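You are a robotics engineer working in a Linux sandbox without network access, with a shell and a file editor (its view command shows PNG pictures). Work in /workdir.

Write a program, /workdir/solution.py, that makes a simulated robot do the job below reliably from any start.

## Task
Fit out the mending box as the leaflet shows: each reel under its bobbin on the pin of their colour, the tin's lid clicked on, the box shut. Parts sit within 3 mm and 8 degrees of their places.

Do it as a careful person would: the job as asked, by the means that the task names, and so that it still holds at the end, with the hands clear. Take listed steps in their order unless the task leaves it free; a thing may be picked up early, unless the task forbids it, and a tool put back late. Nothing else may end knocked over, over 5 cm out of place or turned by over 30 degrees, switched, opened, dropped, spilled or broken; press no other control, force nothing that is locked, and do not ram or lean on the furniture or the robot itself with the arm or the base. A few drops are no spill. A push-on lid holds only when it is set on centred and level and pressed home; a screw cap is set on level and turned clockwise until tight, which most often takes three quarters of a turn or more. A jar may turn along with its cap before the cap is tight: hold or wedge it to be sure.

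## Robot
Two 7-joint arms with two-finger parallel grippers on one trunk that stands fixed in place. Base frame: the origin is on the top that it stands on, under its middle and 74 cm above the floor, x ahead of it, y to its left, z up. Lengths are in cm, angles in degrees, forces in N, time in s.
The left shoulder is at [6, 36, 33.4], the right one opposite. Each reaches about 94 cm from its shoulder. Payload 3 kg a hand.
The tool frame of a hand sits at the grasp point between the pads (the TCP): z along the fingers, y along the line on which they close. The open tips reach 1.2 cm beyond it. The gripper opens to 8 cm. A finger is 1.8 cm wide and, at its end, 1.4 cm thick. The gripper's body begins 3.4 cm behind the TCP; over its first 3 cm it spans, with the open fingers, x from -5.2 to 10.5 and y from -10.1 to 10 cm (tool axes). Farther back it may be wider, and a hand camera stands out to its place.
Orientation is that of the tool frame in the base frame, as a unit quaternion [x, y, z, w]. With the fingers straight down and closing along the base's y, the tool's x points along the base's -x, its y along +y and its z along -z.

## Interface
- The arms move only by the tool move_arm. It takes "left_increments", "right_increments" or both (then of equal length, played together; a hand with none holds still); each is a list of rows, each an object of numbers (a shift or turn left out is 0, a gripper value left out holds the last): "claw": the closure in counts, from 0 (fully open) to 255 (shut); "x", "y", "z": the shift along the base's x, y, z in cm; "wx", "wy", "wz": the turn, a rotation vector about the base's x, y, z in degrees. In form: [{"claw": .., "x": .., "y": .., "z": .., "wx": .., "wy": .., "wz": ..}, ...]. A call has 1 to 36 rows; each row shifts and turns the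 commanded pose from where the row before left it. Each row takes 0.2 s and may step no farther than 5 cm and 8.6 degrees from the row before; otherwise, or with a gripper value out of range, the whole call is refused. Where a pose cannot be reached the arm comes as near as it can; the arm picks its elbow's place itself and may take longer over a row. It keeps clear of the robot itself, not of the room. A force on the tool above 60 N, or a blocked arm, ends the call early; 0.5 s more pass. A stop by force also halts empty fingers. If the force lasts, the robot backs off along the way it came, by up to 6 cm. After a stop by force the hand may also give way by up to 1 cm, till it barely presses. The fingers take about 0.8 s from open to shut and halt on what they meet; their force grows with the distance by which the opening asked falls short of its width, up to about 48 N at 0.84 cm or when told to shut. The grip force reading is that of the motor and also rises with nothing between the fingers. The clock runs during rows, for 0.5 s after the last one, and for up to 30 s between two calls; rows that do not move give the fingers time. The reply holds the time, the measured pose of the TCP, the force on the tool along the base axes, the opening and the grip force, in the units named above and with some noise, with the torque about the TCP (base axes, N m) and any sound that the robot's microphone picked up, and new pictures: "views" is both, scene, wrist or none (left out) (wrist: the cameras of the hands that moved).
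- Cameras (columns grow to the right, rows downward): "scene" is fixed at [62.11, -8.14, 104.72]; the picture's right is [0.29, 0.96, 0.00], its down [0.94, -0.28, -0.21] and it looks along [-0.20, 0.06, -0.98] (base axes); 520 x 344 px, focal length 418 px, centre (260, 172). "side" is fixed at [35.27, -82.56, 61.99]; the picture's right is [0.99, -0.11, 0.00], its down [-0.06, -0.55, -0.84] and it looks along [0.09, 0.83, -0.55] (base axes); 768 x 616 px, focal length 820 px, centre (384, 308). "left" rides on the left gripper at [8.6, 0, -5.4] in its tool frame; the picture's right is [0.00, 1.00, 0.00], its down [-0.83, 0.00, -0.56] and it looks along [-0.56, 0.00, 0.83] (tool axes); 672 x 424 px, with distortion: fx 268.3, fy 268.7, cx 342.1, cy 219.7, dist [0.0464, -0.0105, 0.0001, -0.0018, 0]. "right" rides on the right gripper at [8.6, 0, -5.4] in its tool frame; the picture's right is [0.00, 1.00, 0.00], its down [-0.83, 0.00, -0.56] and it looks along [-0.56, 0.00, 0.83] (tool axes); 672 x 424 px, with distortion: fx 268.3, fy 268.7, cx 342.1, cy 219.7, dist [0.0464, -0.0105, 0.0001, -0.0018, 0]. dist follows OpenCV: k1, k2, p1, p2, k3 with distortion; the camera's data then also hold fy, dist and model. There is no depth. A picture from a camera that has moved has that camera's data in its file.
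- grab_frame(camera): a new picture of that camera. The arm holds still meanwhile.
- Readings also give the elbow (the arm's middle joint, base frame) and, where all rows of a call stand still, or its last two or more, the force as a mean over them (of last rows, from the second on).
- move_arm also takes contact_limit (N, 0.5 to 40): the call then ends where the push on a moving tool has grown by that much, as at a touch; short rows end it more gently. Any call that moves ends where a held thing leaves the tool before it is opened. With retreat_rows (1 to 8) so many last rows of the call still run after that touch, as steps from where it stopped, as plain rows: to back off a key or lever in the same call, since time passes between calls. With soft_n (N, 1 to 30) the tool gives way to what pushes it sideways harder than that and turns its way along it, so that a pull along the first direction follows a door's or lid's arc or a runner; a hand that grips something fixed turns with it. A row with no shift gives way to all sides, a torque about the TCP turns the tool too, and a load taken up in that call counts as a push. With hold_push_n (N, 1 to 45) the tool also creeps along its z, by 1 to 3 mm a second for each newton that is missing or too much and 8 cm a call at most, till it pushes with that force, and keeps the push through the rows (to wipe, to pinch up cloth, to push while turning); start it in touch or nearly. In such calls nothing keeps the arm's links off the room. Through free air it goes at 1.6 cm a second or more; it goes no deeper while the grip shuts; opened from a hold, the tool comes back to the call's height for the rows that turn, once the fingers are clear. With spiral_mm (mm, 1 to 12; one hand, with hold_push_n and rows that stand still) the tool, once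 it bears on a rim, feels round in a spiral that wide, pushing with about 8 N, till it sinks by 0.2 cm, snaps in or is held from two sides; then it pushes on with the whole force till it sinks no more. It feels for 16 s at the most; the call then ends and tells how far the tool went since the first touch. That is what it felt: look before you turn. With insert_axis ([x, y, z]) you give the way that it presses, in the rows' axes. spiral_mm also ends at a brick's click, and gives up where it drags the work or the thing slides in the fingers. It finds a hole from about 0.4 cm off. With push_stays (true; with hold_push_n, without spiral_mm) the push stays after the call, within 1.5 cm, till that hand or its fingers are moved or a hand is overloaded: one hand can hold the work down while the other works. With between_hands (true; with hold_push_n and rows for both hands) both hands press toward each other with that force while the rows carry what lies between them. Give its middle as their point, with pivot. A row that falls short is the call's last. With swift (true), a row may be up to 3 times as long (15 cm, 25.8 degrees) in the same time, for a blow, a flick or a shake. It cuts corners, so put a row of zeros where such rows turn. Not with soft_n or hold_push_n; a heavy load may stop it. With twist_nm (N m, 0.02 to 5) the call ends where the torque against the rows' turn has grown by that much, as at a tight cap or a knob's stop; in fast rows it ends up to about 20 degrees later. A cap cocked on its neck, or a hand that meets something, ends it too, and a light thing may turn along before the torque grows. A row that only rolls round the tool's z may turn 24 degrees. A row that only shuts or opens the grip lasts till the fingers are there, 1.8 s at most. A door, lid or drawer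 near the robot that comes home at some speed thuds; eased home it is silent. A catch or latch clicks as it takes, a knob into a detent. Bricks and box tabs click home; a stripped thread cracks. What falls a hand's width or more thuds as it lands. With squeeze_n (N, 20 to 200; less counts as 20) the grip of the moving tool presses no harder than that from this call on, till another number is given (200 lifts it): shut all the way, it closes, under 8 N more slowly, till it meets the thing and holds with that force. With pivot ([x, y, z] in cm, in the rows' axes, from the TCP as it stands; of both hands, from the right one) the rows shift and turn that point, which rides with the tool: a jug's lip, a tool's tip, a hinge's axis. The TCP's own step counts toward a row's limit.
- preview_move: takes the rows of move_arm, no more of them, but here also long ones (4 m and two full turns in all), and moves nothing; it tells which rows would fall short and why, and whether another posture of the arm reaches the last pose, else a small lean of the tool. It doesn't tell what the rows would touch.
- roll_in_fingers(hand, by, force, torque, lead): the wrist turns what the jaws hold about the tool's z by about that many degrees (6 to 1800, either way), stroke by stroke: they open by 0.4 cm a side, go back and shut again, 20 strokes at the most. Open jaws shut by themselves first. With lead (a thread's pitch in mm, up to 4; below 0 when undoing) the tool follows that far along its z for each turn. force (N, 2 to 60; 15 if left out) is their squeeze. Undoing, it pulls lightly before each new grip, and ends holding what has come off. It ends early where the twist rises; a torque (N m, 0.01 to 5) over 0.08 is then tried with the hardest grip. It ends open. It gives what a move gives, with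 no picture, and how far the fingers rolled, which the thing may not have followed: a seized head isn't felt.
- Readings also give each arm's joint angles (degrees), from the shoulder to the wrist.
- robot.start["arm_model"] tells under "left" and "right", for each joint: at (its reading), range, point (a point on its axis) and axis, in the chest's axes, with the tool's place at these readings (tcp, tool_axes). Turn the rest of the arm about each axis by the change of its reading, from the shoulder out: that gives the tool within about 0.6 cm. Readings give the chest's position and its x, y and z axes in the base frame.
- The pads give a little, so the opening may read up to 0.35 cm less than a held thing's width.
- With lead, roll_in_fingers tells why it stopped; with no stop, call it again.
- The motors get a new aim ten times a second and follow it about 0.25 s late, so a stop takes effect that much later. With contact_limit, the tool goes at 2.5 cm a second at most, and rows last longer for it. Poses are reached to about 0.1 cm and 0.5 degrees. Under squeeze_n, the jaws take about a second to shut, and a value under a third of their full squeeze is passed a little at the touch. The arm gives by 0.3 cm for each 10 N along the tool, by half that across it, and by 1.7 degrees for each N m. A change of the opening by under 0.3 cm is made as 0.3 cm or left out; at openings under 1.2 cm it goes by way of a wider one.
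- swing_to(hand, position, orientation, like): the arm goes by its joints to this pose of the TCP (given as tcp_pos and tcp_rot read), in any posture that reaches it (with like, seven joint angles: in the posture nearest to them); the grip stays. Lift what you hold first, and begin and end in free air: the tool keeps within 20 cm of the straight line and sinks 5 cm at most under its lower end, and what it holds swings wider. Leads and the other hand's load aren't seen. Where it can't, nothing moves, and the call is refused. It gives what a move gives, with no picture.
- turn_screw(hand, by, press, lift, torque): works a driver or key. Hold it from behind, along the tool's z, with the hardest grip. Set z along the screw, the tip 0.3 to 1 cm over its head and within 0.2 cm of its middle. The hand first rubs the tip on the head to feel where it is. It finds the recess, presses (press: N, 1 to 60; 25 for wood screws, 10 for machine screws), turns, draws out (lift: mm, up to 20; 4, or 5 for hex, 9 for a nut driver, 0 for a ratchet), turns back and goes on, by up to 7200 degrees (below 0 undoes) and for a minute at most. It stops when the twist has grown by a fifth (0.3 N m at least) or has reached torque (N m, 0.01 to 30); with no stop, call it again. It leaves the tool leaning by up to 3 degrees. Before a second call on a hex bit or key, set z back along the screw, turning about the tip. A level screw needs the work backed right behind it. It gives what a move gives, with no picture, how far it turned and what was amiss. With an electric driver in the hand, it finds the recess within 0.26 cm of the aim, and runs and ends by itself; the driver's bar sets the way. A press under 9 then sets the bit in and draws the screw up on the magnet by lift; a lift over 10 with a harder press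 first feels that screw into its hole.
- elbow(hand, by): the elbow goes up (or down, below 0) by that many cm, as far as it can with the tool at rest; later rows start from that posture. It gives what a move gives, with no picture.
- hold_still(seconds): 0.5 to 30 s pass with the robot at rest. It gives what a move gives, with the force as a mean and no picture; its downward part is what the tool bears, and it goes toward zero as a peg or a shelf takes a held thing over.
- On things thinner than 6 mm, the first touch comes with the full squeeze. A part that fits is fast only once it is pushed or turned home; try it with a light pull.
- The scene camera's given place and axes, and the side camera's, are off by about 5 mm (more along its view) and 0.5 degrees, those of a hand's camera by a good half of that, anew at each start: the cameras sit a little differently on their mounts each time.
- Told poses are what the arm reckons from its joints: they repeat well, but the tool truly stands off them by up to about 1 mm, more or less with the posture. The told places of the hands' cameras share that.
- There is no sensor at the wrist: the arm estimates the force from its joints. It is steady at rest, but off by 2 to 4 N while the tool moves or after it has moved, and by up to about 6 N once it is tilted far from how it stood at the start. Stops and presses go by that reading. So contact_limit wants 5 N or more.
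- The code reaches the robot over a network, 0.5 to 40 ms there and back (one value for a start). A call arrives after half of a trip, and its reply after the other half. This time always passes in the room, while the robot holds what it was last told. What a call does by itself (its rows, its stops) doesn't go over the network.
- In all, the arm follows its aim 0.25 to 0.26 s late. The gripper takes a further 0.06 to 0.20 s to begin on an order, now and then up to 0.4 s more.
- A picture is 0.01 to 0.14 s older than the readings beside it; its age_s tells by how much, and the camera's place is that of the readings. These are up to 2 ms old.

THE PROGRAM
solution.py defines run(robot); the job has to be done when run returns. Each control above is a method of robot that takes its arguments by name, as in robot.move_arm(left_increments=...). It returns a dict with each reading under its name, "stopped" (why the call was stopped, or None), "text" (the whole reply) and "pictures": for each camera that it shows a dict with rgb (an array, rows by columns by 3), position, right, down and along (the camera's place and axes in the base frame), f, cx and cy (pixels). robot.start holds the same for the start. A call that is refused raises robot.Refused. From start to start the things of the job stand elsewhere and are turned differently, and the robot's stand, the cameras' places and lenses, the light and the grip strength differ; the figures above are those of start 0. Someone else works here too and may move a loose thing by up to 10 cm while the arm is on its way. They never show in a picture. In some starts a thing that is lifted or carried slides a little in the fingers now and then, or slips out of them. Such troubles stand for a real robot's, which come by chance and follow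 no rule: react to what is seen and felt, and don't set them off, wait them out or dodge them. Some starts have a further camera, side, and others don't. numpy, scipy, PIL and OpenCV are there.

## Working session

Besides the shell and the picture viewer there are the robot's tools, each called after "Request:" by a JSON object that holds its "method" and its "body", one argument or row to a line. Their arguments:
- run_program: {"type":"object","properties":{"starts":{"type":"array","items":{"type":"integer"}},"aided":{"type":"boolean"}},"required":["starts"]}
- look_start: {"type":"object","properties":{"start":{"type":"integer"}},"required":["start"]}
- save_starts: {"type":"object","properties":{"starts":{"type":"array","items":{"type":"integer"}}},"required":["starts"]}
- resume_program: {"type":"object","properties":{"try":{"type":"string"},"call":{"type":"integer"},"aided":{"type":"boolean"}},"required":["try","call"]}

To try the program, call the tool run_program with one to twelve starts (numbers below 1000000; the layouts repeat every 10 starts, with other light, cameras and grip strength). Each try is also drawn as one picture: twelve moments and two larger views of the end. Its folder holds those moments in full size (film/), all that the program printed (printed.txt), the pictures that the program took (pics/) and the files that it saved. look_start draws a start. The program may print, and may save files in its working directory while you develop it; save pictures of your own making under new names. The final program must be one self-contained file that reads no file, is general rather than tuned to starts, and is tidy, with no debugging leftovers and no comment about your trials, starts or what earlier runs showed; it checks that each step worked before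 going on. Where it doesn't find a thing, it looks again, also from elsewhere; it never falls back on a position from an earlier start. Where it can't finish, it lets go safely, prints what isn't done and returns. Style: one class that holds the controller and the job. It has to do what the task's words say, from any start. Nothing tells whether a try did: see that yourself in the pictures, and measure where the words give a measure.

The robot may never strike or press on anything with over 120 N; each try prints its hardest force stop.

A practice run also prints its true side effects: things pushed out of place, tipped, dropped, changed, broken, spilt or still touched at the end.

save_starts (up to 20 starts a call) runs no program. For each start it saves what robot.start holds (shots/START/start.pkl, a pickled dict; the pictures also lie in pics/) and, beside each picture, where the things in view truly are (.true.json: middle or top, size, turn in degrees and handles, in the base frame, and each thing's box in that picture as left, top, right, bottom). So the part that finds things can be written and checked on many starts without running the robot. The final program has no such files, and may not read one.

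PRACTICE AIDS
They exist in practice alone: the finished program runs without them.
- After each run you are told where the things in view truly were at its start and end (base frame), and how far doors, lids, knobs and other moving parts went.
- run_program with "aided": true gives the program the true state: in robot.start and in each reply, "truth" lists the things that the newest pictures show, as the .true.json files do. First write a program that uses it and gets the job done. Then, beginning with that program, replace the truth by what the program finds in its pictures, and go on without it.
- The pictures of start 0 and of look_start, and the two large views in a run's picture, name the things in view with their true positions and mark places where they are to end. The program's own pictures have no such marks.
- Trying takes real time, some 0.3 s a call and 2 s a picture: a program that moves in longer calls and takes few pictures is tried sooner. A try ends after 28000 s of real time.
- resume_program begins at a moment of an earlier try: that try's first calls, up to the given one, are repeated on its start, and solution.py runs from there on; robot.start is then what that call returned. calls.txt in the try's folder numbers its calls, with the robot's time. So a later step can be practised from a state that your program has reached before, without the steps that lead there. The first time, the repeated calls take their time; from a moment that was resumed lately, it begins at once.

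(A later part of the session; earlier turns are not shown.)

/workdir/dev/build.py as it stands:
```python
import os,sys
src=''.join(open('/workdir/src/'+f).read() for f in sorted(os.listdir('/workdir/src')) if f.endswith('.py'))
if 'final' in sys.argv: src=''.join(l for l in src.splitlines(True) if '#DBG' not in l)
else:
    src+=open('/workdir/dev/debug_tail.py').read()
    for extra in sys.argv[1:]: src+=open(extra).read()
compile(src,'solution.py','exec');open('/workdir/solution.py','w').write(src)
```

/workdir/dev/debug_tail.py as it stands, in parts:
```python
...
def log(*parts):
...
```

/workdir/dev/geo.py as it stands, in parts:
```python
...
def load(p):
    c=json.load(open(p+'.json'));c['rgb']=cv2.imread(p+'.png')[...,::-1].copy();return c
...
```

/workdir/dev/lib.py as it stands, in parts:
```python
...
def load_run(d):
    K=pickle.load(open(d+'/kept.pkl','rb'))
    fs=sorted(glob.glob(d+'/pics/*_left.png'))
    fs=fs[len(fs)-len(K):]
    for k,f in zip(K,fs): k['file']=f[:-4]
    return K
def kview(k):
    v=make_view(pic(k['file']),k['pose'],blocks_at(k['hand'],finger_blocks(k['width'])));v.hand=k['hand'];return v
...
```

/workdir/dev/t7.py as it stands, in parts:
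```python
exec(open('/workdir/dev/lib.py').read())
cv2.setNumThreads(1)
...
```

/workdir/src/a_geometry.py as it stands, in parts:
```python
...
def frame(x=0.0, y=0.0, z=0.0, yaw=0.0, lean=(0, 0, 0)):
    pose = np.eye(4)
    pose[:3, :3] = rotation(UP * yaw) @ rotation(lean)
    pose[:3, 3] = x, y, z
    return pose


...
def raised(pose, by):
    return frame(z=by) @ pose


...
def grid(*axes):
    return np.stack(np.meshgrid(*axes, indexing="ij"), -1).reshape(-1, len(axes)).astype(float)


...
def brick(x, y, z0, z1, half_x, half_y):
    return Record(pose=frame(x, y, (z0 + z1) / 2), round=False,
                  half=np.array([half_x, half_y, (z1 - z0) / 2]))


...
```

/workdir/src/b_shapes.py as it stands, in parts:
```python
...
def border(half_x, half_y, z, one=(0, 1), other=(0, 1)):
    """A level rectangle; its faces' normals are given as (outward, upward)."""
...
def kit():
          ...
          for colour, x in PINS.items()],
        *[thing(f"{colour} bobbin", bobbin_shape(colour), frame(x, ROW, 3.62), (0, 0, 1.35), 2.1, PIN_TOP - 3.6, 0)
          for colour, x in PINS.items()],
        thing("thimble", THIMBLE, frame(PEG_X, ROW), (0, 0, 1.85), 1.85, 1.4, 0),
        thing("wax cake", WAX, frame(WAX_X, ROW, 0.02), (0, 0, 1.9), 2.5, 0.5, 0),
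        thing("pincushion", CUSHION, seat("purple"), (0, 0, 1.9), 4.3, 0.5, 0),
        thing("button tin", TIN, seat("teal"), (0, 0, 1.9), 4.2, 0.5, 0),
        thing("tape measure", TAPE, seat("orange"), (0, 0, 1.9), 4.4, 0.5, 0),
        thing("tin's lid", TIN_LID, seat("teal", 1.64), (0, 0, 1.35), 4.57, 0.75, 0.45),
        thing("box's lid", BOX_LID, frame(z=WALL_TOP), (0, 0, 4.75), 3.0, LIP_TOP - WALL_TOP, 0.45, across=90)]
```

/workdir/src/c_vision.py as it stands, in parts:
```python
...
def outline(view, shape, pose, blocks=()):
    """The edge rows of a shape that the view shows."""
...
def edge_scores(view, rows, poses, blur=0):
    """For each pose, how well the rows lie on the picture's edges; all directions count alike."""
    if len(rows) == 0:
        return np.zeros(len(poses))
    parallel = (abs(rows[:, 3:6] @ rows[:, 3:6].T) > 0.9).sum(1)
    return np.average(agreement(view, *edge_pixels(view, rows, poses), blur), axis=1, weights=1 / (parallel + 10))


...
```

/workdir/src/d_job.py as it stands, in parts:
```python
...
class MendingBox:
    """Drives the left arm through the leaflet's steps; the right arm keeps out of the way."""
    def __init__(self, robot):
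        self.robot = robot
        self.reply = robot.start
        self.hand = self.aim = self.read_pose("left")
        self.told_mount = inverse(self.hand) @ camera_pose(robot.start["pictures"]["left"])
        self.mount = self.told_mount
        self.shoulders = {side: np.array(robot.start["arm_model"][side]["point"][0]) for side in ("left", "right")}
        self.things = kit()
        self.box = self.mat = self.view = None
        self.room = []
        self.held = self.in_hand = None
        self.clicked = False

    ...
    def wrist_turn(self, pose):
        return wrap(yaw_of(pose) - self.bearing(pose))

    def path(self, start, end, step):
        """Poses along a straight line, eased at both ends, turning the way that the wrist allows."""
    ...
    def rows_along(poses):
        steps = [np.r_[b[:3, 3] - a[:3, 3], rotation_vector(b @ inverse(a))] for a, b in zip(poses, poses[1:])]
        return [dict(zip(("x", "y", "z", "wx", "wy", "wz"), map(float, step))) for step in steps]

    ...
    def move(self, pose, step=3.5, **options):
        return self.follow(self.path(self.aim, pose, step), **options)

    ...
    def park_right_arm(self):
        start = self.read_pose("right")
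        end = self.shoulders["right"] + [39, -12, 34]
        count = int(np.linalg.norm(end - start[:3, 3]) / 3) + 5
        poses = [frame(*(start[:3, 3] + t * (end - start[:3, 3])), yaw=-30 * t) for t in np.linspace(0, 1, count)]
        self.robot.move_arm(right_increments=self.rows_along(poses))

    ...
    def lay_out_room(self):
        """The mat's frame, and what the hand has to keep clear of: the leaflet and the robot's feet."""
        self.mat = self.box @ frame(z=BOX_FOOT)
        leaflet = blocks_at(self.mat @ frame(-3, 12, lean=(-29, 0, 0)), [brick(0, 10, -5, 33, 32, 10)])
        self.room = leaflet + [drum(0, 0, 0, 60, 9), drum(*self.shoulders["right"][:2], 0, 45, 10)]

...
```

View /workdir/dev/a.png

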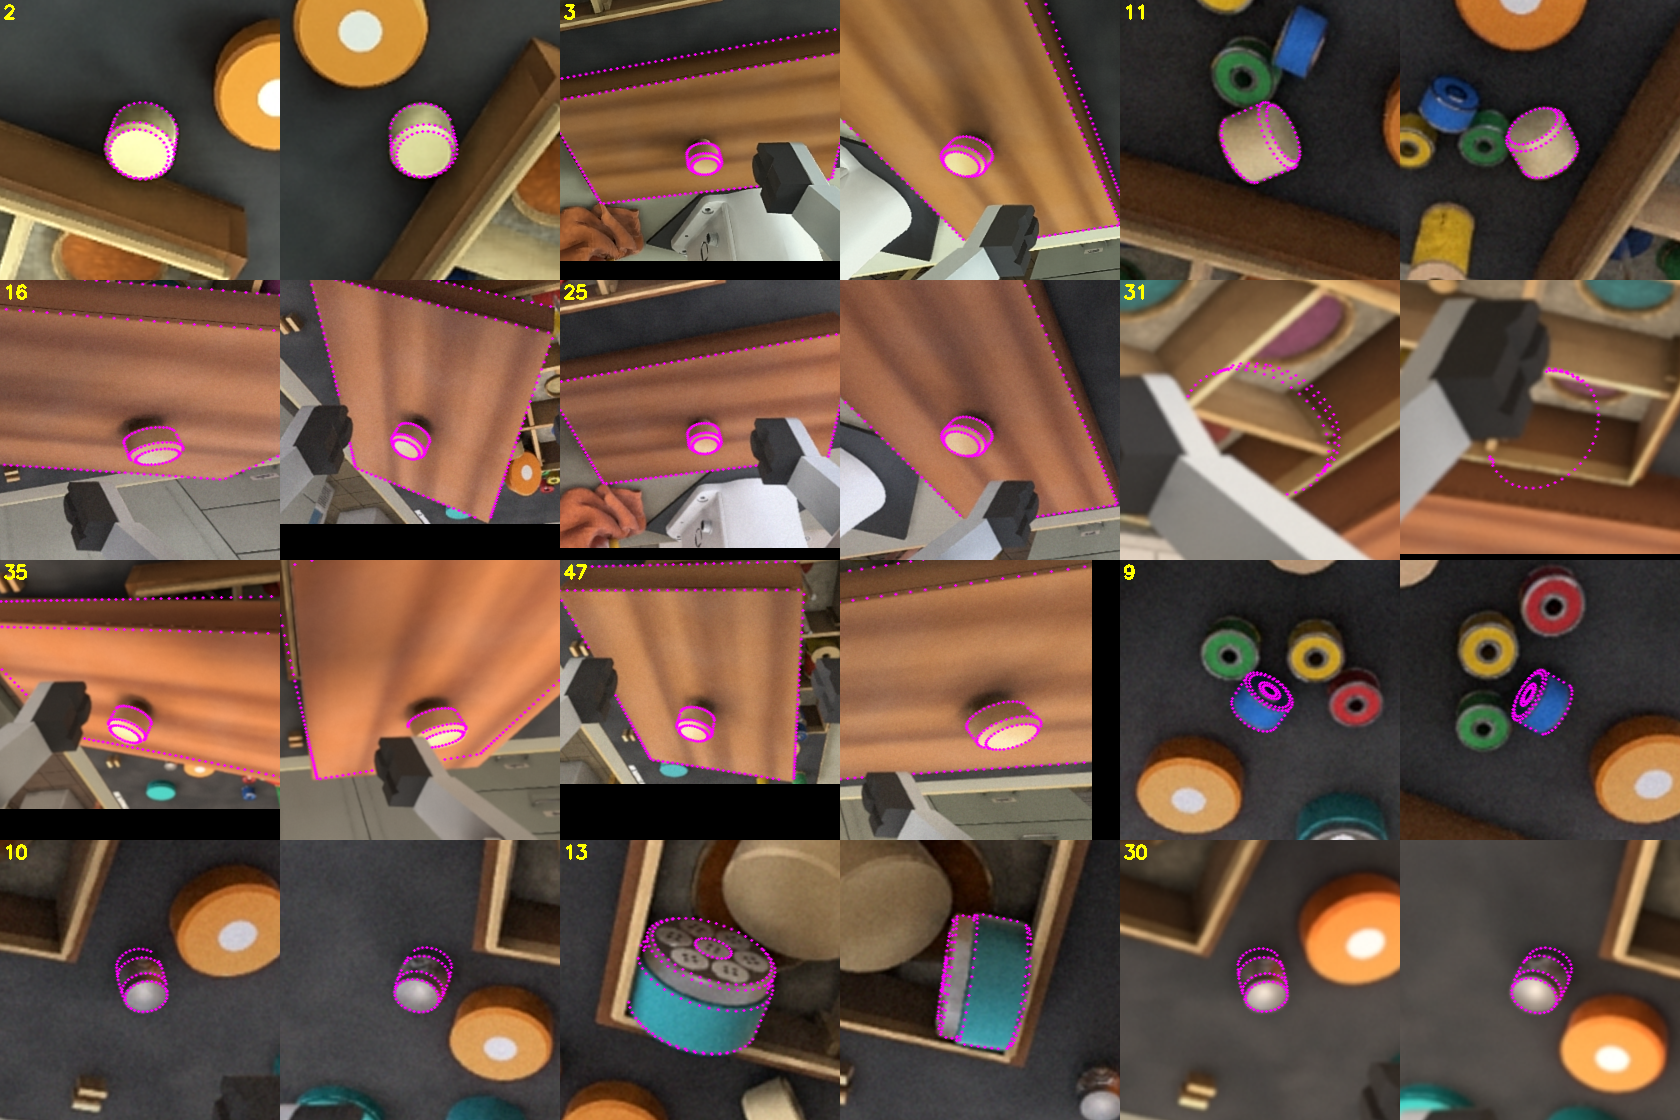

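```bash
cd /workdir && cat > /tmp/a.py <<'EOF'
exec(open('/workdir/dev/lib.py').read())
K=load_run('runs/008_start3');ks=[k for k in K if k.get('dropped')=="tin's lid"]+[k for k in K if k.get('dropped')=="box's lid"]
K2=load_run('runs/007_start7')
def foot(hx,y0,y1,h):
    e=[]
    for s in(-1,1):
        for z,o in((h,(0,1)),(0,(0,-1))):
            b=border(hx,(y1-y0)/2,z,(1,0),o);b[:,1]+=s*(y0+y1)/2;e.append(b)
    return Record(edges=np.vstack(e),blocks=[brick(0,s*(y0+y1)/2,0,h,hx,(y1-y0)/2) for s in(-1,1)],middle=np.array([0,0,h/2]),symmetry=180,half=np.array([1,1,.5]))
views=[kview(K2[i]) for i in(23,26,28,29,31)];mat=K2[23]['mat']
F=foot(.8,.25,.75,1.)
best=max(((sum(edge_scores(v,outline(v,F,p),p[None],1)[0] for v in views),x) for x in np.arange(-11,-5,.1) for p in [mat@frame(x,-13)]));print(best)
r=[]
for hx,y1,h in grid([.6,.7,.8,.9],[.55,.65,.75,.85],[.8,1,1.2,1.4]):
    F=foot(hx,.25,y1,h);p=mat@frame(best[1],-13);r.append((sum(edge_scores(v,outline(v,F,p),p[None],.7)[0] for v in views),hx,y1,h))
print(np.array(sorted(r)[-3:]));F=foot(max(r)[1],.25,*max(r)[2:])
for a,b in((-14,-9),(-5,0),(3,9)): print(max(((sum(edge_scores(v,outline(v,F,p),p[None],1)[0] for v in views),x) for x in np.arange(a,b,.1) for p in [mat@frame(x,-18.5)])))
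print(pickle.load(open('shots/0/start.pkl','rb'))['arm_model']['left']['range'])
EOF
python3 /tmp/a.py
cat > dev/x_preview.py <<'EOF'


def run(robot):
    job = MendingBox(robot)
    job.park_right_arm()
    job.box = frame(38.9, 4.2, 1.26, 40)
    job.lay_out_room()
    job.move(job.mat @ frame(10, -6, 14, 0))
    first = True
    for x, y in ((0, -13), (28, -10), (0, 3), (34, 6)):
        for pitch in (50, 25, -28):
            line = ""
            for yaw in range(0, 360, 30):
                goal = job.mat @ frame(x, y, 2, yaw, lean=(0, pitch, 0))
                poses = job.path(job.aim, raised(goal, 8), 3.0)
                reply = robot.preview_move(left_increments=job.rows_along([job.aim] + poses[2::3] + [poses[-1], goal]))
                log(x, y, pitch, yaw, round(job.wrist_turn(goal)), {k: v for k, v in reply.items() if k != "text"})
                if first:
                    print(reply)
                first = False
EOF
python3 dev/build.py dev/x_preview.py
```

```text
(np.float64(1.5021345448714118), np.float64(-5.5000000000000195))
[[1.83 0.7  0.65 0.8 ]
 [1.88 0.7  0.75 1.  ]
 [2.04 0.7  0.75 0.8 ]]
(np.float64(0.6204088001161944), np.float64(-12.900000000000004))
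(np.float64(1.327039184405381), np.float64(-1.7000000000000117))
(np.float64(0.6705591184239814), np.float64(5.8000000000000025))
[[-164.0, 164.0], [-99.0, 99.0], [-164.0, 164.0], [6.0, 174.0], [-164.0, 164.0], [-33.0, 179.0], [-209.0, 119.0]]
```

Request:
{"method": "run_program", "body": {
  "starts": [2],
  "aided": true
}}

```text
start 2: the program ran to its end; ended at 7 s after 146 calls; force stops 0; side effects: none; picture: runs/009_start2/film.png
truly, at the start (base frame, cm): long divider middle [47.0, -6.0, 2.3], turned 38.0 degrees; short divider middle [44.7, -14.8, 2.3], turned 38.0 degrees; short divider middle [59.2, -3.4, 2.3], turned 38.0 degrees; red cotton reel middle [57.9, 27.5, 2.6], turned 38.0 degrees; red wound bobbin middle [57.1, 19.3, 1.4], turned 38.0 degrees; yellow cotton reel middle [48.9, 20.5, 2.6], turned 38.0 degrees; yellow wound bobbin middle [66.1, 26.4, 1.4], turned 38.0 degrees; green cotton reel middle [62.3, 31.1, 2.6], turned 38.0 degrees; green wound bobbin middle [52.7, 15.8, 1.4], turned 38.0 degrees; blue cotton reel middle [53.4, 24.0, 2.6], turned 38.0 degrees; blue wound bobbin middle [61.6, 22.8, 1.4], turned 38.0 degrees; pincushion middle [69.5, 20.2, 2.5], turned 38.0 degrees; round tape measure middle [57.8, 10.9, 1.7], turned 38.0 degrees; thread wax cake middle [74.2, 14.3, 1.7], turned 38.0 degrees; button tin middle [63.7, 15.6, 1.9], turned 38.0 degrees; thimble middle [64.4, 6.6, 1.9], turned 38.0 degrees
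truly, at the end (base frame, cm): long divider middle [47.0, -6.0, 2.3], turned 38.0 degrees; short divider middle [44.7, -14.8, 2.3], turned 38.0 degrees; short divider middle [59.2, -3.4, 2.3], turned 38.0 degrees; red cotton reel middle [57.9, 27.5, 2.6], turned 38.0 degrees; red wound bobbin middle [57.1, 19.3, 1.4], turned 38.0 degrees; yellow cotton reel middle [48.9, 20.5, 2.6], turned 38.0 degrees; yellow wound bobbin middle [66.1, 26.4, 1.4], turned 38.0 degrees; green cotton reel middle [62.3, 31.1, 2.6], turned 38.0 degrees; green wound bobbin middle [52.7, 15.8, 1.4], turned 38.0 degrees; blue cotton reel middle [53.4, 24.0, 2.6], turned 38.0 degrees; blue wound bobbin middle [61.6, 22.8, 1.4], turned 38.0 degrees; pincushion middle [69.5, 20.2, 2.5], turned 38.0 degrees; round tape measure middle [57.8, 10.9, 1.7], turned 38.0 degrees; thread wax cake middle [74.2, 14.3, 1.7], turned 38.0 degrees; button tin middle [63.7, 15.6, 1.9], turned 38.0 degrees; thimble middle [64.4, 6.6, 1.9], turned 38.0 degrees
{'stopped': None, 'text': 'every row is in reach', 'every row is in reach': '', 'truth': [{'name': 'long divider', 'centre': [47.0, -6.0, 2.3], 'size': [23.9, 0.4, 3.0], 'yaw': 38.0, 'tilt': 0, 'foot_top_z': [0.8, 3.8]}, {'name': 'short divider', 'centre': [44.7, -14.8, 2.3], 'size': [14.9, 0.4, 3.0], 'yaw': 38.0, 'tilt': 0, 'foot_top_z': [0.8, 3.8]}, {'name': 'short divider', 'centre': [59.2, -3.4, 2.3], 'size': [14.9, 0.4, 3.0], 'yaw': 38.0, 'tilt': 0, 'foot_top_z': [0.8, 3.8]}, {'name': 'red cotton reel', 'centre': [57.9, 27.5, 2.6], 'size': [2.5, 2.5, 3.6], 'yaw': 38.0, 'tilt': 0, 'foot_top_z': [0.8, 4.4]}, {'name': 'red wound bobbin', 'centre': [57.1, 19.3, 1.4], 'size': [2.1, 2.1, 1.2], 'yaw': 38.0, 'tilt': 0, 'foot_top_z': [0.8, 2.0]}, {'name': 'yellow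 cotton reel', 'centre': [48.9, 20.5, 2.6], 'size': [2.5, 2.5, 3.6], 'yaw': 38.0, 'tilt': 0, 'foot_top_z': [0.8, 4.4]}, {'name': 'yellow wound bobbin', 'centre': [66.1, 26.4, 1.4], 'size': [2.1, 2.1, 1.2], 'yaw': 38.0, 'tilt': 0, 'foot_top_z': [0.8, 2.0]}, {'name': 'green cotton reel', 'centre': [62.3, 31.1, 2.6], 'size': [2.5, 2.5, 3.6], 'yaw': 38.0, 'tilt': 0, 'foot_top_z': [0.8, 4.4]}, {'name': 'green wound bobbin', 'centre': [52.7, 15.8, 1.4], 'size': [2.1, 2.1, 1.2], 'yaw': 38.0, 'tilt': 0, 'foot_top_z': [0.8, 2.0]}, {'name': 'blue cotton reel', 'centre': [53.4, 24.0, 2.6], 'size': [2.5, 2.5, 3.6], 'yaw': 38.0, 'tilt': 0, 'foot_top_z': [0.8, 4.4]}, {'name': 'blue wound bobbin', 'centre': [61.6, 22.8, 1.4], 'size': [2.1, 2.1, 1.2], 'yaw': 38.0, 'tilt': 0, 'foot_top_z': [0.8, 2.0]}, {'name': 'pincushion', 'centre': [69.5, 20.2, 2.5], 'size': [4.3, 4.3, 3.5], 'yaw': 38.0, 'tilt': 0, 'foot_top_z': [0.8, 4.3]}, {'name': 'round tape measure', 'centre': [57.8, 10.9, 1.7], 'size': [4.4, 4.4, 1.8], 'yaw': 38.0, 'tilt': 0, 'foot_top_z': [0.8, 2.6]}, {'name': 'thread wax cake', 'centre': [74.2, 14.3, 1.7], 'size': [2.5, 2.5, 1.8], 'yaw': 38.0, 'tilt': 0, 'foot_top_z': [0.8, 2.6]}, {'name': 'button tin', 'centre': [63.7, 15.6, 1.9], 'size': [4.2, 4.2, 2.3], 'yaw': 38.0, 'tilt': 0, 'foot_top_z': [0.8, 3.1]}, {'name': 'thimble', 'centre': [64.4, 6.6, 1.9], 'size': [1.9, 1.9, 2.2], 'yaw': 38.0, 'tilt': 0, 'foot_top_z': [0.8, 3.0]}], 'pictures': {}}
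```

```bash
cd /workdir && sed -e "s/, 'truth.*//" runs/009_start2/log.txt > /tmp/p.txt; grep -c "in reach" /tmp/p.txt; grep -v "every row is in reach" /tmp/p.txt | head -2 | cut -c1-600; grep -v "every row is in reach" /tmp/p.txt | awk '{printf "(%s,%s) p%s y%s t%s; ",$2,$3,$4,$5,$6}'
```

```text
140
[v-1] 28 -10 50 270 14 {'stopped': None, 'left hand would fall short': 'row 6, 7, 8 (row 6: the arm is stretched; short by 0.6 cm and 3.0 degrees; no clear posture reaches the last pose from here; it does with the tool turned by [-7.0, -24.0, -16.0] degrees about the base axes)'
[v-1] 28 -10 50 300 44 {'stopped': None, 'left hand would fall short': 'row 5, 6, 7 (row 5: the arm is stretched; short by 1.7 cm and 7.0 degrees; no clear posture reaches the last pose from here; it does with the tool turned by [6.0, -25.0, -16.0] degrees about the base axes)'
(28,-10) p50 y270 t14; (28,-10) p50 y300 t44; (28,-10) p50 y330 t74; (0,3) p50 y90 t-141; 
```

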